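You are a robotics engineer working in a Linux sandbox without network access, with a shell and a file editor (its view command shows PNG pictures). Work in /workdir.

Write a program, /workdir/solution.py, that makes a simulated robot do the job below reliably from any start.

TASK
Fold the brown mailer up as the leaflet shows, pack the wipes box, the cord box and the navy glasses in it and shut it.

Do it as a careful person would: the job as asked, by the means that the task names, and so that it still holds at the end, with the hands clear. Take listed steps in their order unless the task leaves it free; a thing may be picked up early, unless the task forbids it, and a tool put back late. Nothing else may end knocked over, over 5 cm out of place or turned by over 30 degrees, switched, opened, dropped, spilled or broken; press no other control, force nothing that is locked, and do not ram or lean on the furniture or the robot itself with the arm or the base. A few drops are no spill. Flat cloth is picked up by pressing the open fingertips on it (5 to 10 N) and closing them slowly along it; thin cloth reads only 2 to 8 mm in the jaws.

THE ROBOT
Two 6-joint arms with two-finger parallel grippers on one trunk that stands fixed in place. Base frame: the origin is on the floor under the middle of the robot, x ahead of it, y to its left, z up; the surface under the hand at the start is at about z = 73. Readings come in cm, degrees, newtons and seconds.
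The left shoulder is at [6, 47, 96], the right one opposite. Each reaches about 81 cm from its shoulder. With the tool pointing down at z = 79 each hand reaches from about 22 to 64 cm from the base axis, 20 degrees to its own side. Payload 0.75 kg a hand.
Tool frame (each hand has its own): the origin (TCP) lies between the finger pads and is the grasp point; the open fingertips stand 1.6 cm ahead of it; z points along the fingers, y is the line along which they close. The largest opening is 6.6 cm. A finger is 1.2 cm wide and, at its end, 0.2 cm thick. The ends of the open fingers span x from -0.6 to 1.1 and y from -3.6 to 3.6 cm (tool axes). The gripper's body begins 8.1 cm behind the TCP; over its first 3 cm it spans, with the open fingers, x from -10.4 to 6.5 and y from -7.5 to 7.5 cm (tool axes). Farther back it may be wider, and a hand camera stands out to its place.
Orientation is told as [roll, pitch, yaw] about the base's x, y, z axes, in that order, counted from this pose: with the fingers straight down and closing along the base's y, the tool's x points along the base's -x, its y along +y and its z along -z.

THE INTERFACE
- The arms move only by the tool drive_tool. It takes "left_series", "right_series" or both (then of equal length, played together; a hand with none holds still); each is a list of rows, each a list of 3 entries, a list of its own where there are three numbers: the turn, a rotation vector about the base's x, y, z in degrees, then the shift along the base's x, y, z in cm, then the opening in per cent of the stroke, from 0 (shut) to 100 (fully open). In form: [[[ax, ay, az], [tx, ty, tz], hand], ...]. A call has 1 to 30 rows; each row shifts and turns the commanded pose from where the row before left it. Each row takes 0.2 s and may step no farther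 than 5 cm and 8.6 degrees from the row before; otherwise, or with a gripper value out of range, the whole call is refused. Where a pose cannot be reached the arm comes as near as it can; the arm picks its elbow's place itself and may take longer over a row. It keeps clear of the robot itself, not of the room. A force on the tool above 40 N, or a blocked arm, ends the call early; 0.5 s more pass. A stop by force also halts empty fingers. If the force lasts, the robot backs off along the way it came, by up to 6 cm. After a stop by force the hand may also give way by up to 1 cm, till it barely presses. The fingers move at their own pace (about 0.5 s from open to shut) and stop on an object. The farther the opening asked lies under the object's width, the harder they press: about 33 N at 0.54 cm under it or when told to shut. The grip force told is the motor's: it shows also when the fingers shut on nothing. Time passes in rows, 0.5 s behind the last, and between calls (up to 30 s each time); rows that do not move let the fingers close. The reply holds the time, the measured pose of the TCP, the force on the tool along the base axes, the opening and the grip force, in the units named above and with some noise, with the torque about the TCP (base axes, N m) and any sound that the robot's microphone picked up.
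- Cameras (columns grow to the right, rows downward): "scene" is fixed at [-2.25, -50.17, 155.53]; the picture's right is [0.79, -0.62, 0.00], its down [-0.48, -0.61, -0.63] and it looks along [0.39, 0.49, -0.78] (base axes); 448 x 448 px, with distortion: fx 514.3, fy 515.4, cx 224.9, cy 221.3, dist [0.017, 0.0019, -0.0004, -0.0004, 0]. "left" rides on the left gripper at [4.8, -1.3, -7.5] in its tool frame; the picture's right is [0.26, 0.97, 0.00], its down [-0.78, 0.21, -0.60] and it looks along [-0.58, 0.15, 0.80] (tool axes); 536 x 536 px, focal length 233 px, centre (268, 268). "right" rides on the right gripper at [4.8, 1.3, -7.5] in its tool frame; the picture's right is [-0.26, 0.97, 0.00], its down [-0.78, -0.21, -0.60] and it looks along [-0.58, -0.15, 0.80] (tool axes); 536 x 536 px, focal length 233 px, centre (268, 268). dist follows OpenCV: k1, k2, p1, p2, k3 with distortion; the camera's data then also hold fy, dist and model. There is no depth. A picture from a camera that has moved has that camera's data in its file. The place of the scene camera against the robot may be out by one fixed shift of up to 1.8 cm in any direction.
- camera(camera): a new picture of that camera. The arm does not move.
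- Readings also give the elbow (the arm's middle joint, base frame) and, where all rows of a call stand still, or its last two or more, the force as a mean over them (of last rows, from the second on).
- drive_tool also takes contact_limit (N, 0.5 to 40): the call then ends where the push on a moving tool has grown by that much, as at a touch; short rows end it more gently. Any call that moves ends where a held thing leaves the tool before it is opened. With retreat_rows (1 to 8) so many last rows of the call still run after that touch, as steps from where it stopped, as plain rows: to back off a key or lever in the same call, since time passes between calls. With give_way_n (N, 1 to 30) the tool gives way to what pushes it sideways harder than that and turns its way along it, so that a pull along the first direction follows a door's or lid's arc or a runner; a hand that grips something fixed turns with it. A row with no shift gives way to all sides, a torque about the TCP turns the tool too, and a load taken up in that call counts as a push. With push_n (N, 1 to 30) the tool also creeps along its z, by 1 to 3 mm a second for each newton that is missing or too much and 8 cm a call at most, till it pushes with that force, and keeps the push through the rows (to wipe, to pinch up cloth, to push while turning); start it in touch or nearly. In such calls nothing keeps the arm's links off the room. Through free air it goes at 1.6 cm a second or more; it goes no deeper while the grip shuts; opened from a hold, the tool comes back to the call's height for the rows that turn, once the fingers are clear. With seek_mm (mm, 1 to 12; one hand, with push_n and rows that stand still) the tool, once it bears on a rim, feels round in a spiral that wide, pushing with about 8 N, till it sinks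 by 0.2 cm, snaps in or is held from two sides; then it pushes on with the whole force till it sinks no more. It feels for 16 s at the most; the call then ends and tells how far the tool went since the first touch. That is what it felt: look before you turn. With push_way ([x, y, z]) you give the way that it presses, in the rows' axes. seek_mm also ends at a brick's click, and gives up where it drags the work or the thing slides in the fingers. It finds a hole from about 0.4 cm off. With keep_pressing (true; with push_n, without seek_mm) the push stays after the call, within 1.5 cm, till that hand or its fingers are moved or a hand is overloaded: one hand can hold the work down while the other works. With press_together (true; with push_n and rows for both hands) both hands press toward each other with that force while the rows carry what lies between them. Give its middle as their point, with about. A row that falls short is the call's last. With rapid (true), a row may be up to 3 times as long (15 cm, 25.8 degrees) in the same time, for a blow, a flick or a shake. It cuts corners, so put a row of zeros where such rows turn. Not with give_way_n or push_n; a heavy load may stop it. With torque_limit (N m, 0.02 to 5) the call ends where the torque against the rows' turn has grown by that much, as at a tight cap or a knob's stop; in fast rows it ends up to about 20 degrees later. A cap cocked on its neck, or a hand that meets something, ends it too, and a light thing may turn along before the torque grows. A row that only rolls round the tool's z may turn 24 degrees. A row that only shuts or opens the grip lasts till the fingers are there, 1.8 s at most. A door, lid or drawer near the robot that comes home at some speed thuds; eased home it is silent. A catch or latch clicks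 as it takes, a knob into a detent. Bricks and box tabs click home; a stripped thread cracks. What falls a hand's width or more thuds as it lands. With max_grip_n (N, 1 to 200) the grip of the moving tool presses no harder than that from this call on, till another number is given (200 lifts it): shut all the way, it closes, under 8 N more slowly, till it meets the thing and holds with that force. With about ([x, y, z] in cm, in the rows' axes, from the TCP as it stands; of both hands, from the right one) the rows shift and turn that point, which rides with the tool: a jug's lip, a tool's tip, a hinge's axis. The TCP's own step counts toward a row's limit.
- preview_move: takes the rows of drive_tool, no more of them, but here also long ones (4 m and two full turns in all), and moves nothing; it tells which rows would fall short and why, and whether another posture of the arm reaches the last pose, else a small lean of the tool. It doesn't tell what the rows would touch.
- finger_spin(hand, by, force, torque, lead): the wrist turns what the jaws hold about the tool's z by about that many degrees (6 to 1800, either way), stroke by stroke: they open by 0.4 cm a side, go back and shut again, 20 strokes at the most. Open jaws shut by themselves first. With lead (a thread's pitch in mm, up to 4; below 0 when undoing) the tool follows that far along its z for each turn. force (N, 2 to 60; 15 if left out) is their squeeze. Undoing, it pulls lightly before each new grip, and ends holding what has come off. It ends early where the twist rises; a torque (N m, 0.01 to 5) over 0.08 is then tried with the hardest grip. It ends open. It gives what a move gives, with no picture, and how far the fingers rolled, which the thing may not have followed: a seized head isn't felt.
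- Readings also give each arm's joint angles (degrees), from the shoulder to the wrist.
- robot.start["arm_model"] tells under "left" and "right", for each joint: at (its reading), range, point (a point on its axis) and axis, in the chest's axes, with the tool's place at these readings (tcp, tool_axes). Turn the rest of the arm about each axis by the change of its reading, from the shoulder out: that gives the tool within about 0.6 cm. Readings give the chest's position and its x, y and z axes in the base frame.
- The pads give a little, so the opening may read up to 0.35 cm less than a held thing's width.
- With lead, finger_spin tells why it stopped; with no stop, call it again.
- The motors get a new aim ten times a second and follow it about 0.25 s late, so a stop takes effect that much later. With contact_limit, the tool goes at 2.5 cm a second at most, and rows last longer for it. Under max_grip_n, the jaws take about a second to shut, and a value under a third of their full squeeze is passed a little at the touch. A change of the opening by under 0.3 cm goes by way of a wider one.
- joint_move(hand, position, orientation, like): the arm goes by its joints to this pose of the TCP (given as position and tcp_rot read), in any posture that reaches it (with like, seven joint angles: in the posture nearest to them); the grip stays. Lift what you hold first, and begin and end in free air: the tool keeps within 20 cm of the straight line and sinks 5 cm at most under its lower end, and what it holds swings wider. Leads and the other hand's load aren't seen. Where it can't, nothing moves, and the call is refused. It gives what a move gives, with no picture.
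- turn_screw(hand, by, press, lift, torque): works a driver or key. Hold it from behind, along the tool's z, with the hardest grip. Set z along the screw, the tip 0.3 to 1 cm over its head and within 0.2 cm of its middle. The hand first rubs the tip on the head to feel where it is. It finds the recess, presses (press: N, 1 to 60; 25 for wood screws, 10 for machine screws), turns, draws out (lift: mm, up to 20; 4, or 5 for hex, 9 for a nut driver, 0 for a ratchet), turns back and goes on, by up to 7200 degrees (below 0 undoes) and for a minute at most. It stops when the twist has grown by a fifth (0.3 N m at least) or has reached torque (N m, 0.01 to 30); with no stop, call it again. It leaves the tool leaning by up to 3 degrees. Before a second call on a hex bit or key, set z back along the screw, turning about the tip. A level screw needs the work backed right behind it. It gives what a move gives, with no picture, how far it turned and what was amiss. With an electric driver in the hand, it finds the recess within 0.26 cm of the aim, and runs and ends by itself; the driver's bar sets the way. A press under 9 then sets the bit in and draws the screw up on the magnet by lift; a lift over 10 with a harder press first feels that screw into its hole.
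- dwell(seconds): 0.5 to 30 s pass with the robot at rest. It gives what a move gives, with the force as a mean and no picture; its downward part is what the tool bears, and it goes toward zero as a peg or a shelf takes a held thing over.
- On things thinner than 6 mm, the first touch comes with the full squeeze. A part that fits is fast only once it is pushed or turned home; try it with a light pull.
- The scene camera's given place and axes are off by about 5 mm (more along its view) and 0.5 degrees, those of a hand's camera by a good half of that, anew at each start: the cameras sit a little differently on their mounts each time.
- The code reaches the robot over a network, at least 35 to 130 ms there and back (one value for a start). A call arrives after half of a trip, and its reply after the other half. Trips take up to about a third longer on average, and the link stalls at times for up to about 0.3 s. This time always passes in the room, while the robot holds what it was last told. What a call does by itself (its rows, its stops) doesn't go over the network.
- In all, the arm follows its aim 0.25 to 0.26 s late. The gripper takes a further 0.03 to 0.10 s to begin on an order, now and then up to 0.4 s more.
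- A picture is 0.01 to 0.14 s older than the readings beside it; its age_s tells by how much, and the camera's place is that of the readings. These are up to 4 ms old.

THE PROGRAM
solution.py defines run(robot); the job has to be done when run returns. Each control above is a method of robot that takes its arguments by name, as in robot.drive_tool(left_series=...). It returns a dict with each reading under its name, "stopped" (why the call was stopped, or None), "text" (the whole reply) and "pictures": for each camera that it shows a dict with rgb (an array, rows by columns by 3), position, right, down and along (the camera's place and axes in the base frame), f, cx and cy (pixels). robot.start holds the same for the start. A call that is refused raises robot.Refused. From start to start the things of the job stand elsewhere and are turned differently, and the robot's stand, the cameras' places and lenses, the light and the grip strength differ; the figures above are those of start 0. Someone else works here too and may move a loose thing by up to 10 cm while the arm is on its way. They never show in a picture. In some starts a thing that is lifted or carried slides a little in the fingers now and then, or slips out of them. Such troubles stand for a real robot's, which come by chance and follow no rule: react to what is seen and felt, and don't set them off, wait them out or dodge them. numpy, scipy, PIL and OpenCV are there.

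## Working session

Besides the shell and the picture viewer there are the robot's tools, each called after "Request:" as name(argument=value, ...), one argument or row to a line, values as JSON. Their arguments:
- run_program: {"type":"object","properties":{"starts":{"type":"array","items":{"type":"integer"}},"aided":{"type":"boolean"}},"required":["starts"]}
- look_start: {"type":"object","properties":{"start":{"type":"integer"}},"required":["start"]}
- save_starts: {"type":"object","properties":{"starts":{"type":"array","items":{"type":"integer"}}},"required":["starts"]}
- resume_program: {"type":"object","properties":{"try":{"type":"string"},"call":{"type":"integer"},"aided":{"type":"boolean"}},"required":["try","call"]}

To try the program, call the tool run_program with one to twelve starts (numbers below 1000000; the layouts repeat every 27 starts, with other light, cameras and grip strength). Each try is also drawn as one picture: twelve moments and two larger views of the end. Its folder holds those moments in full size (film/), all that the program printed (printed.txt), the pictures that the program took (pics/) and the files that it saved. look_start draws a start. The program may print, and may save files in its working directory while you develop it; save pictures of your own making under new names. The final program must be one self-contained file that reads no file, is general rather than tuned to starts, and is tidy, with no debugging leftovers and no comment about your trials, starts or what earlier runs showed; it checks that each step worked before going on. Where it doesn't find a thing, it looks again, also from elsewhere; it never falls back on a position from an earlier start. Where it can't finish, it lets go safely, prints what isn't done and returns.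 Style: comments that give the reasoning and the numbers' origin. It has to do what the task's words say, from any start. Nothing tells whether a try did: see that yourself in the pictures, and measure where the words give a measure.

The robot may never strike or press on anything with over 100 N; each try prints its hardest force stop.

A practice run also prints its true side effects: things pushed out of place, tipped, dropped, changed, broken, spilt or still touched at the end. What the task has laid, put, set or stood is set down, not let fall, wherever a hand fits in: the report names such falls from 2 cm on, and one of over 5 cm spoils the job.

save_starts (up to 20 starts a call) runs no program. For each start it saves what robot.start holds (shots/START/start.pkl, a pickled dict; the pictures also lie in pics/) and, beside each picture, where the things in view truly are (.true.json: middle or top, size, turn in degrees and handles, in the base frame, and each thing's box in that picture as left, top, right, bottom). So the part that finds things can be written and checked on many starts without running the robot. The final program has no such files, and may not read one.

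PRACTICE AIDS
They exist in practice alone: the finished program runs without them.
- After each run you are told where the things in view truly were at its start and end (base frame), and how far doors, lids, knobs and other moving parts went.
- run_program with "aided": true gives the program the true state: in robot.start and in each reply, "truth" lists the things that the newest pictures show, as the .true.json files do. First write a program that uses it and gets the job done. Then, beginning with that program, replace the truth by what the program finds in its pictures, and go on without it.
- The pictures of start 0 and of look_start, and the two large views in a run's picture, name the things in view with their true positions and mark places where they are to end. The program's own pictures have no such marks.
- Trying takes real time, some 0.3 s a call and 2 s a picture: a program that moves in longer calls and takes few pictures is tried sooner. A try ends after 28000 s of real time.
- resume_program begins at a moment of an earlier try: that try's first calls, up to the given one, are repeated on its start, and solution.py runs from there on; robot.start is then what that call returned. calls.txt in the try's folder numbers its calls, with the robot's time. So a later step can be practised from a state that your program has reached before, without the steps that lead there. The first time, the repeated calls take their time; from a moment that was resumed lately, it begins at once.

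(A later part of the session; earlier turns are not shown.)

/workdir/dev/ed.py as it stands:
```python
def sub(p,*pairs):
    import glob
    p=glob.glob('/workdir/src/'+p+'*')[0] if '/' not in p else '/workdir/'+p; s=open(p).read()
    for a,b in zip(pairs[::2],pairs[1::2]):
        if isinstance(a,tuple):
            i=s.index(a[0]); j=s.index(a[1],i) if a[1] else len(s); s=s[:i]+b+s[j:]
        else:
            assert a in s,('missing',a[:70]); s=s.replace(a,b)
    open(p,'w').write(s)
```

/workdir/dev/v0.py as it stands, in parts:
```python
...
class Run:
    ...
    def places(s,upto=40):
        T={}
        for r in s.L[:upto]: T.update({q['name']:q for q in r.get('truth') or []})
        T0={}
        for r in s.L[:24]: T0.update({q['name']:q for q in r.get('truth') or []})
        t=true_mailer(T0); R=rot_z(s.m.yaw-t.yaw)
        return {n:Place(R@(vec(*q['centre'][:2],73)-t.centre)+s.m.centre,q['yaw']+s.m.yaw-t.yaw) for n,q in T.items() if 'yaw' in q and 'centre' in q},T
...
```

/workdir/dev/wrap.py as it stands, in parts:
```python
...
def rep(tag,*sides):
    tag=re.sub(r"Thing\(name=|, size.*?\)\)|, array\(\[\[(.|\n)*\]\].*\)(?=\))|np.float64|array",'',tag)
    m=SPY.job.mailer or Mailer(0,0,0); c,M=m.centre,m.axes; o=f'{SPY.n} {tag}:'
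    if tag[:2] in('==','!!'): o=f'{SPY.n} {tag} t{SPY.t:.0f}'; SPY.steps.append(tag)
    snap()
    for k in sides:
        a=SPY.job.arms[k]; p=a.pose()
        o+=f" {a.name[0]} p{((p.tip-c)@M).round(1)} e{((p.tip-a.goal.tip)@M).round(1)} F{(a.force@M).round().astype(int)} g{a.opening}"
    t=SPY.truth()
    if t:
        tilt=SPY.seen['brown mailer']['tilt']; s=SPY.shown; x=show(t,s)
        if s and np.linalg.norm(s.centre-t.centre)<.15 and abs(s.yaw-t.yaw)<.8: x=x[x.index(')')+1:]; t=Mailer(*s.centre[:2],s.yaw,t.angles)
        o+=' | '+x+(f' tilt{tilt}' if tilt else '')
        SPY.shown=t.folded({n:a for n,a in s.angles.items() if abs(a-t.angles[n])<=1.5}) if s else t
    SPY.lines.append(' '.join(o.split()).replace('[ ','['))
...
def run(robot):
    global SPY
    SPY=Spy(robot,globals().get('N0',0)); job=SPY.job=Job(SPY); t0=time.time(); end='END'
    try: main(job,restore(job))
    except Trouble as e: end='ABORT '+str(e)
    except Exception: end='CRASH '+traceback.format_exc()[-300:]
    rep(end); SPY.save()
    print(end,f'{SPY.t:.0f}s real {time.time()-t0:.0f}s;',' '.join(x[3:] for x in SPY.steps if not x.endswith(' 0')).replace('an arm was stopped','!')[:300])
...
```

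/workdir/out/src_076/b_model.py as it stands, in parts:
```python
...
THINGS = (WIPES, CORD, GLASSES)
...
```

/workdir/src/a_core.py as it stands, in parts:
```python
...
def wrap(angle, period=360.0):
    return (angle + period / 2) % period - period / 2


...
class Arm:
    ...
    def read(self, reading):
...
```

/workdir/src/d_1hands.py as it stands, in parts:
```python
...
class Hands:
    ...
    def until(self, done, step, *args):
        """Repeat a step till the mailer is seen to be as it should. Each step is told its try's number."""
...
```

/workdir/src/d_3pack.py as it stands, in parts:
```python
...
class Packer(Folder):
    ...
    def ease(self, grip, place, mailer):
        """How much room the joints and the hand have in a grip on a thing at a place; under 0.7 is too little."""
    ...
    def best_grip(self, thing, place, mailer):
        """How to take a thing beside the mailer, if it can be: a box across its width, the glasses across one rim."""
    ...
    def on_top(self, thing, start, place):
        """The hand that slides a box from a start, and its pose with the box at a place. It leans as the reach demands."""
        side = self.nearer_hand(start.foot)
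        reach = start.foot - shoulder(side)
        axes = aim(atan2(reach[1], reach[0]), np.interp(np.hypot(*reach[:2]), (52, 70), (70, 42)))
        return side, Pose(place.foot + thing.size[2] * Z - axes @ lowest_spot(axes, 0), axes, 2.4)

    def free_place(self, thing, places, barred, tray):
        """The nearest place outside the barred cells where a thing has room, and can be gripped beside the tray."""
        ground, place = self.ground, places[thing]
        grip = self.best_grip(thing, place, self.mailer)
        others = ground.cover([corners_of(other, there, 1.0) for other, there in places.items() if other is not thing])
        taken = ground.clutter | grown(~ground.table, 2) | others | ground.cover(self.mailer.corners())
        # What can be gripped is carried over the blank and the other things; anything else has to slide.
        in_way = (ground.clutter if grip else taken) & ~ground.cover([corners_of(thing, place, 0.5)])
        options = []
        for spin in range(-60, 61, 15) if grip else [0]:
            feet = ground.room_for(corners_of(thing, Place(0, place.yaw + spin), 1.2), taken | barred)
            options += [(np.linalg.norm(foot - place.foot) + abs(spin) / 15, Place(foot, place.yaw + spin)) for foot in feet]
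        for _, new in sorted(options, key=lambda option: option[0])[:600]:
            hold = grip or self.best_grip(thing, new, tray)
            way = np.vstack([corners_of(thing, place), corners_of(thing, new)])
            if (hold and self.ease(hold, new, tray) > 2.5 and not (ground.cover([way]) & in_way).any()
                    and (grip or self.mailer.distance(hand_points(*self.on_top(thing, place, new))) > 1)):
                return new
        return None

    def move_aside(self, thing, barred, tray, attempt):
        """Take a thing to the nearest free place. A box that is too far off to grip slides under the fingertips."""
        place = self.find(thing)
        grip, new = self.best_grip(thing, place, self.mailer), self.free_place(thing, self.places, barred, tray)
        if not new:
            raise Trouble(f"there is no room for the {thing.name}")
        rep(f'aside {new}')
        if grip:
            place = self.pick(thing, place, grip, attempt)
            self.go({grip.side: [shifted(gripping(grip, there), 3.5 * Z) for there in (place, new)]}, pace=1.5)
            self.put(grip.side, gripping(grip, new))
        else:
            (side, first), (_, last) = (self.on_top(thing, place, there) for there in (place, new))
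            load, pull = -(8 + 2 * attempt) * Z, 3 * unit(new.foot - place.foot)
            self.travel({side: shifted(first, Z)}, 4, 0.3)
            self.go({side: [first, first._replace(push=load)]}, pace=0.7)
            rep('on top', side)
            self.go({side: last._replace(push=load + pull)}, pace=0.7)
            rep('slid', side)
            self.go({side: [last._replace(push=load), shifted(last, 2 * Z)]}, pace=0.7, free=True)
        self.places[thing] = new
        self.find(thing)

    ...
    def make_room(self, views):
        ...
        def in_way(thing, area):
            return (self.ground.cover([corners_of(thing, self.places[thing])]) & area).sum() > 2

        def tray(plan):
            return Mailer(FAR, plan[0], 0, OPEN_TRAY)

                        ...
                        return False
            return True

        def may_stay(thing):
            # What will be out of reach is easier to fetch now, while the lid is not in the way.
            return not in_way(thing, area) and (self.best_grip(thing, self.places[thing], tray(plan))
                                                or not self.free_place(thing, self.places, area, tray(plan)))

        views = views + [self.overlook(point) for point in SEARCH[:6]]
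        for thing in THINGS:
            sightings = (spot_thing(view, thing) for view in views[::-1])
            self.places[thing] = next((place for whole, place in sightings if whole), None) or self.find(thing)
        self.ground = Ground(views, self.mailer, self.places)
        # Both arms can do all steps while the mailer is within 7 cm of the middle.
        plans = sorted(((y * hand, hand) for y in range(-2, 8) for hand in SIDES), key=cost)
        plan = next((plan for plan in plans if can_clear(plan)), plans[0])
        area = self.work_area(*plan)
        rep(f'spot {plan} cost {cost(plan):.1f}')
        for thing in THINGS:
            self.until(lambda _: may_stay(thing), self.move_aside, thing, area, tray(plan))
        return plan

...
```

Request:
run_program(
  starts=[38,36,40],
  aided=true,
)

```text
start 38: the program ran to its end; ended at 100 s after 58 calls; force stops 0; side effects: none; picture: runs/077_start38/film.png
truly, at the start (base frame, cm): brown mailer middle [33.2, -4.8, 73.1], turned -96.0 degrees; wipes box middle [50.6, -30.5, 73.8], turned 26.0 degrees; brown mailer inside top [33.6, -4.8, 73.3], turned -96.0 degrees; cord box middle [65.1, 10.6, 73.8], turned 89.0 degrees; navy glasses middle [34.5, -35.0, 74.3], turned 31.0 degrees; brown mailer left front ear middle [26.3, 7.8, 73.1], turned to -0.0 degrees (shut 90.0, open 0.0); brown mailer left outer wall middle [34.6, 8.2, 73.1], turned to -0.0 degrees (shut 90.0, open 0.0); brown mailer front wall middle [25.0, -3.9, 73.1], turned to -0.0 degrees (shut 90.0, open 0.0); brown mailer left wall top middle [34.9, 11.6, 73.1], turned to -0.0 degrees (shut 90.0, open 0.0); navy glasses right temple middle [33.6, -34.5, 73.8], turned to 87.6 degrees (shut 88.0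, open 0.0); navy glasses left temple middle [34.4, -34.0, 73.2], turned to 85.0 degrees (shut 85.0, open 0.0); brown mailer left inner wall middle [35.3, 15.0, 73.1], turned to -0.0 degrees (shut 90.0, open 0.0); brown mailer left back ear middle [42.6, 6.1, 73.1], turned to 0.0 degrees (shut 90.0, open 0.0); brown mailer back wall middle [41.5, -5.6, 73.1], turned to -0.0 degrees (shut 90.0, open 0.0); brown mailer right inner wall middle [31.2, -24.6, 73.1], turned to -0.0 degrees (shut 90.0, open 0.0); brown mailer right back ear middle [40.1, -17.3, 73.1], turned to 0.0 degrees (shut 90.0, open 0.0)
truly, at the end (base frame, cm): brown mailer middle [33.2, -4.8, 73.1], turned -96.0 degrees; wipes box middle [50.6, -30.5, 73.8], turned 26.0 degrees; cord box middle [59.9, 19.6, 73.8], turned 104.0 degrees; navy glasses middle [34.5, -35.0, 74.3], turned 31.0 degrees; brown mailer right wall top middle [31.5, -21.2, 73.1], turned to -0.0 degrees (shut 90.0, open 0.0); brown mailer right inner wall middle [31.2, -24.6, 73.1], turned to -0.0 degrees (shut 90.0, open 0.0); brown mailer right outer wall middle [31.9, -17.7, 73.1], turned to -0.0 degrees (shut 90.0, open 0.0); brown mailer right back ear middle [40.1, -17.3, 73.1], turned to 0.0 degrees (shut 90.0, open 0.0); navy glasses right temple middle [33.6, -34.5, 73.8], turned to 87.6 degrees (shut 88.0, open 0.0); navy glasses left temple middle [34.4, -34.0, 73.2], turned to 85.0 degrees (shut 85.0, open 0.0); brown mailer right front ear middle [23.9, -15.6, 73.1], turned to -0.0 degrees (shut 90.0, open 0.0); brown mailer right lid wing middle [48.4, -17.4, 73.1], turned to 0.0 degrees (shut 90.0, open 0.0); brown mailer left lid wing middle [50.7, 4.5, 73.1], turned to 0.0 degrees (shut 90.0, open 0.0);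 brown mailer left back ear middle [42.6, 6.1, 73.1], turned to 0.0 degrees (shut 90.0, open 0.0); brown mailer back wall middle [41.5, -5.6, 73.1], turned to -0.0 degrees (shut 90.0, open 0.0); brown mailer left inner wall middle [35.3, 15.0, 73.1], turned to -0.0 degrees (shut 90.0, open 0.0)
truly, parts that move: brown mailer left front ear turns from 90 (shut) to 0 (open) degrees: -0 at the start, -0 to -0 on the way, -0 at the end; brown mailer left outer wall turns from 90 (shut) to 0 (open) degrees: -0 at the start, -0 to -0 on the way, -0 at the end; brown mailer front wall turns from 90 (shut) to 0 (open) degrees: -0 at the start, -0 to -0 on the way, -0 at the end; brown mailer left wall top turns from 90 (shut) to 0 (open) degrees: -0 at the start, -0 to -0 on the way, -0 at the end; navy glasses right temple turns from 88 (shut) to 0 (open) degrees: 87.6 at the start, 87.6 to 87.6 on the way, 87.6 at the end; navy glasses left temple turns from 85 (shut) to 0 (open) degrees: 85 at the start, 85 to 85 on the way, 85 at the end; brown mailer left inner wall turns from 90 (shut) to 0 (open) degrees: -0 at the start, -0 to -0 on the way, -0 at the end; brown mailer left back ear turns from 90 (shut) to 0 (open) degrees: 0 at the start, 0 to 0 on the way, 0 at the end
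END 100s real 169s; move_aside('cord box'), <<run_path>.Mailer object at 0x7ff4812064a0>) 1

start 36: the program ran to its end; ended at 159 s after 92 calls; force stops 0; side effects: none; picture: runs/077_start36/film.png
truly, at the start (base frame, cm): brown mailer middle [33.6, 11.9, 73.1], turned -87.0 degrees; wipes box middle [62.7, -22.3, 73.8], turned 90.0 degrees; brown mailer inside top [34.0, 11.9, 73.3], turned -87.0 degrees; cord box middle [46.2, 36.0, 73.8], turned -56.0 degrees; navy glasses middle [46.8, -15.2, 74.3], turned 19.0 degrees; brown mailer left back ear middle [41.1, 24.1, 73.1], turned to 0.0 degrees (shut 90.0, open 0.0); brown mailer left wall top middle [32.7, 28.3, 73.1], turned to -0.0 degrees (shut 90.0, open 0.0); brown mailer left inner wall middle [32.5, 31.7, 73.1], turned to -0.0 degrees (shut 90.0, open 0.0); brown mailer left outer wall middle [32.9, 24.9, 73.1], turned to -0.0 degrees (shut 90.0, open 0.0); brown mailer left lid wing middle [49.4, 23.8, 73.1], turned to 0.0 degrees (shut 90.0, open 0.0); brown mailer right inner wall middle [34.7, -8.0, 73.1], turned to -0.0 degrees (shut 90.0, open 0.0); brown mailer right front ear middle [26.1, -0.3, 73.1], turned to -0.0 degrees (shut 90.0, open 0.0); brown mailer right wall top middle [34.5, -4.6, 73.1], turned to -0.0 degrees (shut 90.0, open 0.0); brown mailer right outer wall middle [34.3, -1.1, 73.1], turned to -0.0 degrees (shut 90.0, open 0.0); brown mailer left front ear middle [24.8, 23.2, 73.1], turned to -0.0 degrees (shut 90.0, open 0.0); brown mailer back wall middle [41.9, 12.3, 73.1], turned to -0.0 degrees (shut 90.0, open 0.0)
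truly, at the end (base frame, cm): brown mailer middle [33.6, 11.9, 73.1], turned -87.0 degrees; wipes box middle [60.2, -22.2, 73.8], turned 90.0 degrees; brown mailer inside top [34.0, 11.9, 73.3], turned -87.0 degrees; cord box middle [46.2, 36.0, 73.8], turned -56.0 degrees; navy glasses middle [46.8, -15.2, 74.3], turned 19.0 degrees; brown mailer left wall top middle [32.7, 28.3, 73.1], turned to -0.0 degrees (shut 90.0, open 0.0); brown mailer left back ear middle [41.1, 24.1, 73.1], turned to 0.0 degrees (shut 90.0, open 0.0); brown mailer left outer wall middle [32.9, 24.9, 73.1], turned to -0.0 degrees (shut 90.0, open 0.0); brown mailer left inner wall middle [32.5, 31.7, 73.1], turned to -0.0 degrees (shut 90.0, open 0.0); brown mailer right inner wall middle [34.7, -8.0, 73.1], turned to -0.0 degrees (shut 90.0, open 0.0); brown mailer right wall top middle [34.5, -4.6, 73.1], turned to -0.0 degrees (shut 90.0, open 0.0); navy glasses right temple middle [46.0, -14.6, 73.8], turned to 87.6 degrees (shut 88.0, open 0.0); brown mailer left lid wing middle [49.4, 23.8, 73.1], turned to 0.0 degrees (shut 90.0, open 0.0); brown mailer left front ear middle [24.8, 23.2, 73.1], turned to -0.0 degrees (shut 90.0, open 0.0); brown mailer right outer wall middle [34.3, -1.1, 73.1], turned to -0.0 degrees (shut 90.0, open 0.0); navy glasses left temple middle [47.0, -14.3, 73.2], turned to 85.0 degrees (shut 85.0, open 0.0)
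truly, parts that move: brown mailer left back ear turns from 90 (shut) to 0 (open) degrees: 0 at the start, 0 to 0 on the way, 0 at the end; brown mailer left wall top turns from 90 (shut) to 0 (open) degrees: -0 at the start, -0 to -0 on the way, -0 at the end; brown mailer left inner wall turns from 90 (shut) to 0 (open) degrees: -0 at the start, -0 to -0 on the way, -0 at the end; brown mailer left outer wall turns from 90 (shut) to 0 (open) degrees: -0 at the start, -0 to -0 on the way, -0 at the end; brown mailer left lid wing turns from 90 (shut) to 0 (open) degrees: 0 at the start, 0 to 0 on the way, 0 at the end; brown mailer right inner wall turns from 90 (shut) to 0 (open) degrees: -0 at the start, -0 to -0 on the way, -0 at the end; brown mailer right front ear turns from 90 (shut) to 0 (open) degrees: -0 at the start, -0 to -0 on the way, -0 at the end; brown mailer right wall top turns from 90 (shut) to 0 (open) degrees: -0 at the start, -0 to -0 on the way, -0 at the end
ABORT the step 'move aside' failed 4 times 158s real 274s; there is no room for the navy glasses move_aside('navy glasses'), <<run_path>.Mailer object at 0x7f8f78c864a0>) 1 there is no room for the navy glasses move_aside('navy glasses'), <<run_path>.Mailer object at 0x7f8f78c864a0>) 2 there is no room for the navy glasses move_aside('navy glasses'), <<run_

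start 40: the program ran to its end; ended at 76 s after 49 calls; force stops 0; side effects: none; picture: runs/077_start40/film.png
truly, at the start (base frame, cm): brown mailer middle [30.9, -3.3, 73.1], turned -117.0 degrees; wipes box middle [65.9, -27.4, 73.8], turned -81.0 degrees; brown mailer inside top [31.3, -3.4, 73.3], turned -117.0 degrees; cord box middle [54.0, 20.9, 73.8], turned -30.0 degrees; navy glasses middle [44.1, -34.1, 74.3], turned -17.0 degrees; brown mailer left outer wall middle [36.8, 8.3, 73.1], turned to -0.0 degrees (shut 90.0, open 0.0); brown mailer left wall top middle [38.4, 11.4, 73.1], turned to -0.0 degrees (shut 90.0, open 0.0); brown mailer left front ear middle [29.0, 10.9, 73.1], turned to -0.0 degrees (shut 90.0, open 0.0); brown mailer left back ear middle [43.5, 3.5, 73.1], turned to 0.0 degrees (shut 90.0, open 0.0); navy glasses right temple middle [43.8, -33.1, 73.8], turned to 87.6 degrees (shut 88.0, open 0.0); brown mailer left inner wall middle [39.9, 14.5, 73.1], turned to -0.0 degrees (shut 90.0, open 0.0); navy glasses left temple middle [44.8, -33.4, 73.2], turned to 85.0 degrees (shut 85.0, open 0.0); brown mailer front wall middle [23.5, 0.5, 73.1], turned to 0.0 degrees (shut 90.0, open 0.0); brown mailer back wall middle [38.3, -7.0, 73.1], turned to -0.0 degrees (shut 90.0, open 0.0); brown mailer right lid wing middle [40.6, -20.5, 73.1], turned to 0.0 degrees (shut 90.0, open 0.0); brown mailer left lid wing middle [50.6, -0.9, 73.1], turned to 0.0 degrees (shut 90.0, open 0.0)
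truly, at the end (base frame, cm): brown mailer middle [30.9, -3.3, 73.1], turned -117.0 degrees; wipes box middle [61.0, -28.1, 73.8], turned -81.0 degrees; cord box middle [54.0, 20.9, 73.8], turned -30.0 degrees; navy glasses middle [44.1, -34.1, 74.3], turned -17.0 degrees; navy glasses right temple middle [43.8, -33.1, 73.8], turned to 87.6 degrees (shut 88.0, open 0.0); navy glasses left temple middle [44.8, -33.4, 73.2], turned to 85.0 degrees (shut 85.0, open 0.0); brown mailer tuck flap middle [52.5, -14.2, 73.1], turned to -0.0 degrees (shut 90.0, open 0.0); brown mailer right lid wing middle [40.6, -20.5, 73.1], turned to 0.0 degrees (shut 90.0, open 0.0); brown mailer lid middle [45.6, -10.7, 73.1], turned to -0.0 degrees (shut 90.0, open 0.0); brown mailer left inner wall middle [39.9, 14.5, 73.1], turned to -0.0 degrees (shut 90.0, open 0.0); brown mailer right back ear middle [32.9, -17.4, 73.1], turned to 0.0 degrees (shut 90.0, open 0.0); brown mailer back wall middle [38.3, -7.0, 73.1], turned to -0.0 degrees (shut 90.0, open 0.0); blue tray middle [49.5, -55.0, 74.7], turned -90.0 degrees; leaflet middle [75.5, 1.4, 86.3], turned -91.0 degrees; brown mailer right outer wall middle [25.0, -14.9, 73.1], turned to -0.0 degrees (shut 90.0, open 0.0); orange sunglasses middle [34.6, -54.9, 73.9], turned -87.0 degrees
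truly, parts that move: brown mailer left outer wall turns from 90 (shut) to 0 (open) degrees: -0 at the start, -0 to -0 on the way, -0 at the end; brown mailer left wall top turns from 90 (shut) to 0 (open) degrees: -0 at the start, -0 to -0 on the way, -0 at the end; brown mailer left front ear turns from 90 (shut) to 0 (open) degrees: -0 at the start, -0 to -0 on the way, -0 at the end; brown mailer left back ear turns from 90 (shut) to 0 (open) degrees: 0 at the start, 0 to 0 on the way, 0 at the end; navy glasses right temple turns from 88 (shut) to 0 (open) degrees: 87.6 at the start, 87.6 to 87.6 on the way, 87.6 at the end; brown mailer left inner wall turns from 90 (shut) to 0 (open) degrees: -0 at the start, -0 to -0 on the way, -0 at the end; navy glasses left temple turns from 85 (shut) to 0 (open) degrees: 85 at the start, 85 to 85 on the way, 85 at the end; brown mailer front wall turns from 90 (shut) to 0 (open) degrees: 0 at the start, 0 to 0 on the way, 0 at the end
END 76s real 129s;
```

```bash
cd /workdir && for s in 38 36 40; do grep -E "spot|aside P|on top|slid| at " runs/077_start$s/rep.txt | head -12 | cut -c1-130; done; ls dev | tr '\n' ' '; cat dev/v0.py | head -40; grep -l "make_room\|Ground(" dev/*.py
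```

```text
37 spot (1, 1) cost 0.0:
37 == move_aside('cord box'), <<run_path>.Mailer object at 0x7ff4812064a0>) 0 t50
  39 cord box at [64.8  9.2] 90
39 aside Place(foot=([60., 19., 73.]), yaw=90):
42 on top: l p[30.9 18.1 2.2] e[0.1 -0. -0.1] F[-2 0 8] g2.39
43 slid: l p[24.3 28.1 0.6] e[-0.5 0.8 -1.7] F[3 -2 2] g2.39
  49 cord box at [63.6 12.6] 94
49 == move_aside('cord box'), <<run_path>.Mailer object at 0x7ff4812064a0>) 1 t82
  51 cord box at [63.6 12.6] 90
51 aside Place(foot=([60., 19., 73.]), yaw=90):
54 on top: l p[29.2 21.3 2.1] e[-0.1 -0.1 -0.1] F[0 1 12] g2.39
55 slid: l p[24.7 26.5 2.1] e[-0.2 -0.7 -0.1] F[3 -3 7] g2.39
37 spot (1, 1) cost 1.0:
37 == move_aside('wipes box'), <<run_path>.Mailer object at 0x7f8f78c864a0>) 0 t50
  39 wipes box at [ 63.4 -21.4] 90
39 aside Place(foot=([61., -21., 73.]), yaw=90):
41 on top: r p[28.1 -35.3 2.2] e[0.1 -0. 0. ] F[-4 -1 12] g2.41
42 slid: r p[25.8 -35.1 2.2] e[0.2 -0.3 0. ] F[6 0 7] g2.41
  45 wipes box at [ 60.8 -21.6] 92
45 == move_aside('navy glasses'), <<run_path>.Mailer object at 0x7f8f78c864a0>) 0 t68
  47 navy glasses at [ 47.2 -14.8] 20
56 == move_aside('navy glasses'), <<run_path>.Mailer object at 0x7f8f78c864a0>) 1 t85
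  59 navy glasses at [ 47.2 -14.8] 20
68 == move_aside('navy glasses'), <<run_path>.Mailer object at 0x7f8f78c864a0>) 2 t109
  41 wipes box at [ 65.8 -27.6] 102
41 spot (-1, -1) cost 0.0:
41 == move_aside('wipes box'), <<run_path>.Mailer object at 0x7f7f2b8864a0>) 0 t61
  43 wipes box at [ 65.8 -27.6] 102
43 aside Place(foot=([61., -28., 73.]), yaw=102):
45 on top: r p[42.5 -5.2 1.9] e[-0.2 -0. -0.3] F[-3 -2 9] g2.38
46 slid: r p[38.6 -7.9 1.9] e[-0. -0.2 -0.2] F[4 2 6] g2.38
  49 wipes box at [ 61.  -28.6] 100
an.py c1.py c2.py cal.pkl cal1.py cal2.py cal3.py calls.py chk.py d_job_059.bak d_job_060.bak d_job_065.bak d_job_066.bak dry.py dry2.py e01.py e02.py e03.py e04.py e05.py e06.py e07.py e08.py e09.py e10.py e11.py e12.py e13.py e14.py e15.py e16.py e17.py e18.py e19.py e20.py e21.py e22.py e23.py e24.py e25.py e26.py e27.py e28.py e29.py e30.py e31.py e32.py e33.py e34.py e35.py e36.py e37.py e40.py e50.py e51.py e52.py e53.py e54.py ed.py fit0.py gen_cal.py geo.py lay.py layouts.pkl lib0.py lib1.py low.py mask.pkl mont.py old s20.py s21.py s22.py s23.py s24.py s25.py s26.py s27.py s28.py summ.py t1.py t10.py t11.py t2.py t20.py t21.py t22.py t23.py t3.py t4.py t5.py t6.py t7.py t8.py t9.py thing.py tr.py u.py v0.py walls.py work.pkl wrap.py import sys,glob,pickle,zlib,os
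exec(''.join(open(f).read() for f in sorted(glob.glob('/workdir/src/[a-c]_*.py'))))
exec(open('/workdir/dev/tr.py').read())
np.set_printoptions(precision=2,suppress=True,linewidth=200)
from PIL import Image
def rundir(run): return sorted(glob.glob('/workdir/runs/%03d_start%s'%(int(str(run).split('_')[0]),(str(run)+'_*').split('_')[1])))[0]
def runs(n): return ['%d_%s'%(n,d.split('start')[1]) for d in sorted(glob.glob('/workdir/runs/%03d_start*'%n),key=lambda d:int(d.split('start')[1]))]
def load(run): return pickle.load(open(rundir(run)+'/log.pkl','rb'))
def grid(ims,cols):
    ims=list(ims)
    while len(ims)%cols: ims.append(ims[0]*0)
    return np.vstack([np.hstack(ims[i:i+cols]) for i in range(0,len(ims),cols)])
def save(im,n='a'): Image.fromarray(np.ascontiguousarray(np.clip(im,0,255).astype(np.uint8))).save(f'/workdir/out/{n}.png')
LOC={}
def DEV(l): LOC.update(l)
class Run:
    def __init__(s,run):
        s.name=run; s.d=rundir(run); s.L=load(run); S=pickle.load(open(s.d+'/states.pkl','rb')); s.S=S
        b=S[max(S)]; st=pickle.loads(b if b[0]==128 else zlib.decompress(b)); s.A=st[0]
        if os.path.exists(s.d+'/looks.pkl'): s.frame,s.looks=pickle.load(open(s.d+'/looks.pkl','rb'))
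        s.cams=[r['n'] for r in s.L if r['kind']=='camera']; s.by={r['n']:r for r in s.L}
        s.files=sorted(glob.glob(s.d+'/pics/*.png'),key=lambda f:int(os.path.basename(f).split('_')[0]))[-len(s.cams):]
        b=S[min(S)]
        if b[0]==128: M=pickle.loads(b)[1]; s.m=Mailer(*M['centre'][:2],M['yaw'])
        else: M=pickle.loads(zlib.decompress(b))[1]; s.m=M and Mailer(*M)
    def view(s,n):
        r=s.by[n]; name,p=next(iter(r['pictures'].items())); k=1 if name=='left' else -1
        last=next(s.by[i] for i in range(n,-1,-1) if s.by[i]['kind']!='camera'); arms={j:Arm(j,last) for j in SIDES}
        for j in SIDES:
            for a in('miscount','askew','grey'): setattr(arms[j],a,s.A[j][a])
        if p['rgb'] is None: p=dict(p,rgb=np.array(Image.open(s.files[s.cams.index(n)]))[...,:3])
        v=View(arms[k],p,arms[-k]); v.n=n; v.raw=p['rgb']; v.truth={q['name']:q for q in r.get('truth') or []}; return v
    def places(s,upto=40):
        T={}
        for r in s.L[:upto]: T.update({q['name']:q for q in r.get('truth') or []})
        T0={}
        for r in s.L[:24]: T0.update({q['name']:q for q in r.get('truth') or []})
        t=true_mailer(T0); R=rot_z(s.m.yaw-t.yaw)
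        return {n:Place(R@(vec(*q['centre'][:2],73)-t.centre)+s.m.centre,q['yaw']+s.m.yaw-t.yaw) for n,q in T.items() if 'yaw' in q and 'centre' in q},T
S66=['66_%d'%s for s in (0,3,4,6,9,10,11,13,17,20,24,26)]
dev/e51.py
dev/e54.py
dev/t5.py
dev/t7.py
dev/t9.py
```

```bash
cd /workdir && python3 - <<'E'
exec(open('dev/ed.py').read())
sub('d_3','(52, 70), (70, 42))','(52, 70, 76), (70, 50, 36))',
'def free_place(self, thing, places, barred, tray):','def free_place(self, thing, places, barred, tray, ease=2.5):',
'self.ease(hold, new, tray) > 2.5','self.ease(hold, new, tray) > ease',
'''        grip, new = self.best_grip(thing, place, self.mailer), self.free_place(thing, self.places, barred, tray)
''','''        grip = self.best_grip(thing, place, self.mailer)
        new = self.free_place(thing, self.places, barred, tray, 2.5 - 0.5 * attempt)
''',
('        def may_stay(thing):','        views = views +'),'''        def needs_fetching(thing):
            return (not self.best_grip(thing, self.places[thing], tray(plan))
                    and self.free_place(thing, self.places, area, tray(plan)))

''',
'''            self.until(lambda _: may_stay(thing), self.move_aside, thing, area, tray(plan))
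''','''            self.until(lambda _: not in_way(thing, area), self.move_aside, thing, area, tray(plan))
        # What would be out of reach later is easier to fetch now, while the lid is not in the way.
        for thing in filter(needs_fetching, THINGS):
            self.until(lambda _: not (in_way(thing, area) or needs_fetching(thing)), self.move_aside, thing, area, tray(plan))
''')
sub('dev/wrap.py','|np.float64|array"','|np.float64|array|, <<run.*?0x\\w+>"')
E
./mk e52
```

```text
(no output)
```

Request:
run_program(
  starts=[36,38,40,42,43,44,45,46,47,48,49,50],
  aided=true,
)

```text
start 36: the program ran to its end; ended at 890 s after 446 calls; force stops 0; side effects: none; picture: runs/078_start36/film.png
truly, at the start (base frame, cm): brown mailer middle [33.6, 11.9, 73.1], turned -87.0 degrees; wipes box middle [62.7, -22.3, 73.8], turned 90.0 degrees; brown mailer inside top [34.0, 11.9, 73.3], turned -87.0 degrees; cord box middle [46.2, 36.0, 73.8], turned -56.0 degrees; navy glasses middle [46.8, -15.2, 74.3], turned 19.0 degrees; brown mailer left back ear middle [41.1, 24.1, 73.1], turned to 0.0 degrees (shut 90.0, open 0.0); brown mailer left wall top middle [32.7, 28.3, 73.1], turned to -0.0 degrees (shut 90.0, open 0.0); brown mailer left inner wall middle [32.5, 31.7, 73.1], turned to -0.0 degrees (shut 90.0, open 0.0); brown mailer left outer wall middle [32.9, 24.9, 73.1], turned to -0.0 degrees (shut 90.0, open 0.0); brown mailer left lid wing middle [49.4, 23.8, 73.1], turned to 0.0 degrees (shut 90.0, open 0.0); brown mailer right inner wall middle [34.7, -8.0, 73.1], turned to -0.0 degrees (shut 90.0, open 0.0); brown mailer right front ear middle [26.1, -0.3, 73.1], turned to -0.0 degrees (shut 90.0, open 0.0); brown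 mailer right wall top middle [34.5, -4.6, 73.1], turned to -0.0 degrees (shut 90.0, open 0.0); brown mailer right outer wall middle [34.3, -1.1, 73.1], turned to -0.0 degrees (shut 90.0, open 0.0); brown mailer left front ear middle [24.8, 23.2, 73.1], turned to -0.0 degrees (shut 90.0, open 0.0); brown mailer back wall middle [41.9, 12.3, 73.1], turned to -0.0 degrees (shut 90.0, open 0.0)
truly, at the end (base frame, cm): brown mailer middle [38.2, 0.5, 73.1], turned -90.0 degrees; wipes box middle [62.7, -22.3, 73.8], turned 90.0 degrees; brown mailer inside top [38.6, 0.5, 73.3], turned -90.0 degrees; cord box middle [46.2, 36.0, 73.8], turned -56.0 degrees; navy glasses middle [54.8, -11.8, 74.3], turned 68.0 degrees; brown mailer left lid wing middle [45.0, 11.5, 84.2], turned to 1.0 degrees (shut 90.0, open 0.0); brown mailer right lid wing middle [45.1, -10.5, 84.2], turned to 0.0 degrees (shut 90.0, open 0.0); brown mailer right wall top middle [38.2, -9.0, 79.4], turned to 94.7 degrees (shut 90.0, open 0.0); brown mailer left wall top middle [38.2, 10.0, 79.4], turned to 94.2 degrees (shut 90.0, open 0.0); brown mailer tuck flap middle [47.7, 0.5, 91.5], turned to -0.7 degrees (shut 90.0, open 0.0); brown mailer right outer wall middle [38.2, -9.4, 76.3], turned to 89.6 degrees (shut 90.0, open 0.0); brown mailer left outer wall middle [38.2, 10.4, 76.3], turned to 89.6 degrees (shut 90.0, open 0.0); brown mailer right inner wall middle [38.2, -8.6, 76.3], turned to 84.6 degrees (shut 90.0, open 0.0); brown mailer right back ear middle [41.1, -9.0, 76.2], turned to 89.4 degrees (shut 90.0, open 0.0); brown mailer left back ear middle [41.1, 10.0, 76.2], turned to 89.4 degrees (shut 90.0, open 0.0); brown mailer left inner wall middle [38.2, 9.6, 76.3], turned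 to 85.2 degrees (shut 90.0, open 0.0)
truly, parts that move: brown mailer left back ear turns from 90 (shut) to 0 (open) degrees: 0 at the start, -75.6 to 161.3 on the way, 89.4 at the end; brown mailer left wall top turns from 90 (shut) to 0 (open) degrees: -0 at the start, -0 to 99 on the way, 94.2 at the end; brown mailer left inner wall turns from 90 (shut) to 0 (open) degrees: -0 at the start, -0 to 110 on the way, 85.2 at the end; brown mailer left outer wall turns from 90 (shut) to 0 (open) degrees: -0 at the start, -0.1 to 90.4 on the way, 89.6 at the end; brown mailer left lid wing turns from 90 (shut) to 0 (open) degrees: 0 at the start, 0 to 8.3 on the way, 1 at the end; brown mailer right inner wall turns from 90 (shut) to 0 (open) degrees: -0 at the start, -0 to 108.8 on the way, 84.6 at the end; brown mailer right front ear turns from 90 (shut) to 0 (open) degrees: -0 at the start, -76.1 to 172 on the way, 89.4 at the end; brown mailer right wall top turns from 90 (shut) to 0 (open) degrees: -0 at the start, -1.1 to 99.4 on the way, 94.7 at the end
ABORT the step 'pack' failed 4 times 890s real 1955s; there is no room for the wipes box pack('wipes box',) 1 there is no room for the wipes box pack('wipes box',) 2 there is no room for the wipes box pack('wipes box',) 3 there is no room for the wipes box

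start 38: the program ran to its end; ended at 1130 s after 556 calls; force stops 0; side effects: none; picture: runs/078_start38/film.png
truly, at the start (base frame, cm): brown mailer middle [33.2, -4.8, 73.1], turned -96.0 degrees; wipes box middle [50.6, -30.5, 73.8], turned 26.0 degrees; brown mailer inside top [33.6, -4.8, 73.3], turned -96.0 degrees; cord box middle [65.1, 10.6, 73.8], turned 89.0 degrees; navy glasses middle [34.5, -35.0, 74.3], turned 31.0 degrees; brown mailer left front ear middle [26.3, 7.8, 73.1], turned to -0.0 degrees (shut 90.0, open 0.0); brown mailer left outer wall middle [34.6, 8.2, 73.1], turned to -0.0 degrees (shut 90.0, open 0.0); brown mailer front wall middle [25.0, -3.9, 73.1], turned to -0.0 degrees (shut 90.0, open 0.0); brown mailer left wall top middle [34.9, 11.6, 73.1], turned to -0.0 degrees (shut 90.0, open 0.0); navy glasses right temple middle [33.6, -34.5, 73.8], turned to 87.6 degrees (shut 88.0, open 0.0); navy glasses left temple middle [34.4, -34.0, 73.2], turned to 85.0 degrees (shut 85.0, open 0.0); brown mailer left inner wall middle [35.3, 15.0, 73.1], turned to -0.0 degrees (shut 90.0, open 0.0); brown mailer left back ear middle [42.6, 6.1, 73.1], turned to 0.0 degrees (shut 90.0, open 0.0); brown mailer back wall middle [41.5, -5.6, 73.1], turned to -0.0 degrees (shut 90.0, open 0.0); brown mailer right inner wall middle [31.2, -24.6, 73.1], turned to -0.0 degrees (shut 90.0, open 0.0); brown mailer right back ear middle [40.1, -17.3, 73.1], turned to 0.0 degrees (shut 90.0, open 0.0)
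truly, at the end (base frame, cm): brown mailer right wall top middle [39.7, -6.6, 79.4], turned to 93.7 degrees (shut 90.0, open 0.0); brown mailer left wall top middle [38.5, 12.4, 79.5], turned to 90.3 degrees (shut 90.0, open 0.0); brown mailer right outer wall middle [39.7, -6.9, 76.3], turned to 89.6 degrees (shut 90.0, open 0.0); brown mailer right lid wing middle [39.8, -5.3, 77.0], turned to 103.0 degrees (shut 90.0, open 0.0); brown mailer right front ear middle [36.5, -6.8, 76.4], turned to 89.4 degrees (shut 90.0, open 0.0); brown mailer right inner wall middle [39.7, -6.2, 76.3], turned to 85.6 degrees (shut 90.0, open 0.0); brown mailer left outer wall middle [38.5, 12.7, 76.3], turned to 89.6 degrees (shut 90.0, open 0.0); brown mailer left lid wing middle [38.7, 11.3, 76.9], turned to 96.3 degrees (shut 90.0, open 0.0); brown mailer left inner wall middle [38.5, 12.0, 76.4], turned to 89.1 degrees (shut 90.0, open 0.0); brown mailer left front ear middle [35.3, 12.2, 76.4], turned to 89.4 degrees (shut 90.0, open 0.0); brown mailer lid middle [39.1, 2.9, 79.2], turned to 91.5 degrees (shut 90.0, open 0.0); brown mailer tuck flap middle [34.2, 2.6, 76.2], turned to 88.0 degrees (shut 90.0, open 0.0); brown mailer front wall middle [33.7, 2.6, 76.3], turned to 84.5 degrees (shut 90.0, open 0.0); brown mailer back wall middle [44.2, 3.2, 76.3], turned to 91.2 degrees (shut 90.0, open 0.0); sun stick middle [31.3, -51.5, 74.2], turned -94.0 degrees; orange sunglasses middle [39.6, -54.9, 73.9], turned -87.0 degrees
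truly, parts that move: brown mailer left front ear turns from 90 (shut) to 0 (open) degrees: -0 at the start, -74.3 to 172 on the way, 89.4 at the end; brown mailer left outer wall turns from 90 (shut) to 0 (open) degrees: -0 at the start, -0.1 to 90.4 on the way, 89.6 at the end; brown mailer front wall turns from 90 (shut) to 0 (open) degrees: -0 at the start, -0 to 160.1 on the way, 84.5 at the end; brown mailer left wall top turns from 90 (shut) to 0 (open) degrees: -0 at the start, -0.1 to 98.7 on the way, 90.3 at the end; navy glasses right temple turns from 88 (shut) to 0 (open) degrees: 87.6 at the start, 87.4 to 87.7 on the way, 87.6 at the end; navy glasses left temple turns from 85 (shut) to 0 (open) degrees: 85 at the start, 84.5 to 85 on the way, 85 at the end; brown mailer left inner wall turns from 90 (shut) to 0 (open) degrees: -0 at the start, -0.1 to 109.7 on the way, 89.1 at the end; brown mailer left back ear turns from 90 (shut) to 0 (open) degrees: 0 at the start, -74.9 to 163.2 on the way, 89.5 at the end
END 1129s real 2348s;

start 40: the program ran to its end; ended at 1242 s after 599 calls; force stops 0; side effects: none; picture: runs/078_start40/film.png
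truly, at the start (base frame, cm): brown mailer middle [30.9, -3.3, 73.1], turned -117.0 degrees; wipes box middle [65.9, -27.4, 73.8], turned -81.0 degrees; brown mailer inside top [31.3, -3.4, 73.3], turned -117.0 degrees; cord box middle [54.0, 20.9, 73.8], turned -30.0 degrees; navy glasses middle [44.1, -34.1, 74.3], turned -17.0 degrees; brown mailer left outer wall middle [36.8, 8.3, 73.1], turned to -0.0 degrees (shut 90.0, open 0.0); brown mailer left wall top middle [38.4, 11.4, 73.1], turned to -0.0 degrees (shut 90.0, open 0.0); brown mailer left front ear middle [29.0, 10.9, 73.1], turned to -0.0 degrees (shut 90.0, open 0.0); brown mailer left back ear middle [43.5, 3.5, 73.1], turned to 0.0 degrees (shut 90.0, open 0.0); navy glasses right temple middle [43.8, -33.1, 73.8], turned to 87.6 degrees (shut 88.0, open 0.0); brown mailer left inner wall middle [39.9, 14.5, 73.1], turned to -0.0 degrees (shut 90.0, open 0.0); navy glasses left temple middle [44.8, -33.4, 73.2], turned to 85.0 degrees (shut 85.0, open 0.0); brown mailer front wall middle [23.5, 0.5, 73.1], turned to 0.0 degrees (shut 90.0, open 0.0); brown mailer back wall middle [38.3, -7.0, 73.1], turned to -0.0 degrees (shut 90.0, open 0.0); brown mailer right lid wing middle [40.6, -20.5, 73.1], turned to 0.0 degrees (shut 90.0, open 0.0); brown mailer left lid wing middle [50.6, -0.9, 73.1], turned to 0.0 degrees (shut 90.0, open 0.0)
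truly, at the end (base frame, cm): brown mailer right wall top middle [38.8, -9.0, 79.4], turned to 92.4 degrees (shut 90.0, open 0.0); brown mailer left wall top middle [39.5, 10.0, 79.4], turned to 94.6 degrees (shut 90.0, open 0.0); brown mailer right outer wall middle [38.8, -9.4, 76.3], turned to 89.6 degrees (shut 90.0, open 0.0); brown mailer right lid wing middle [39.0, -7.7, 77.0], turned to 103.0 degrees (shut 90.0, open 0.0); brown mailer right inner wall middle [38.8, -8.7, 76.4], turned to 87.0 degrees (shut 90.0, open 0.0); brown mailer left outer wall middle [39.5, 10.3, 76.3], turned to 89.6 degrees (shut 90.0, open 0.0); brown mailer left lid wing middle [39.6, 8.8, 76.9], turned to 98.3 degrees (shut 90.0, open 0.0); brown mailer right front ear middle [35.6, -8.9, 76.3], turned to 89.4 degrees (shut 90.0, open 0.0); brown mailer left front ear middle [36.3, 10.1, 76.3], turned to 89.4 degrees (shut 90.0, open 0.0); brown mailer left inner wall middle [39.5, 9.6, 76.3], turned to 84.7 degrees (shut 90.0, open 0.0); brown mailer lid middle [39.2, 0.5, 79.2], turned to 91.5 degrees (shut 90.0, open 0.0); brown mailer back wall middle [44.2, 0.3, 76.3], turned to 91.1 degrees (shut 90.0, open 0.0); brown mailer tuck flap middle [34.3, 0.6, 76.2], turned to 87.9 degrees (shut 90.0, open 0.0); brown mailer front wall middle [33.7, 0.7, 76.3], turned to 85.0 degrees (shut 90.0, open 0.0); leaflet middle [75.5, 1.4, 86.3], turned -91.0 degrees; sun stick middle [26.3, -51.5, 74.2], turned -94.0 degrees
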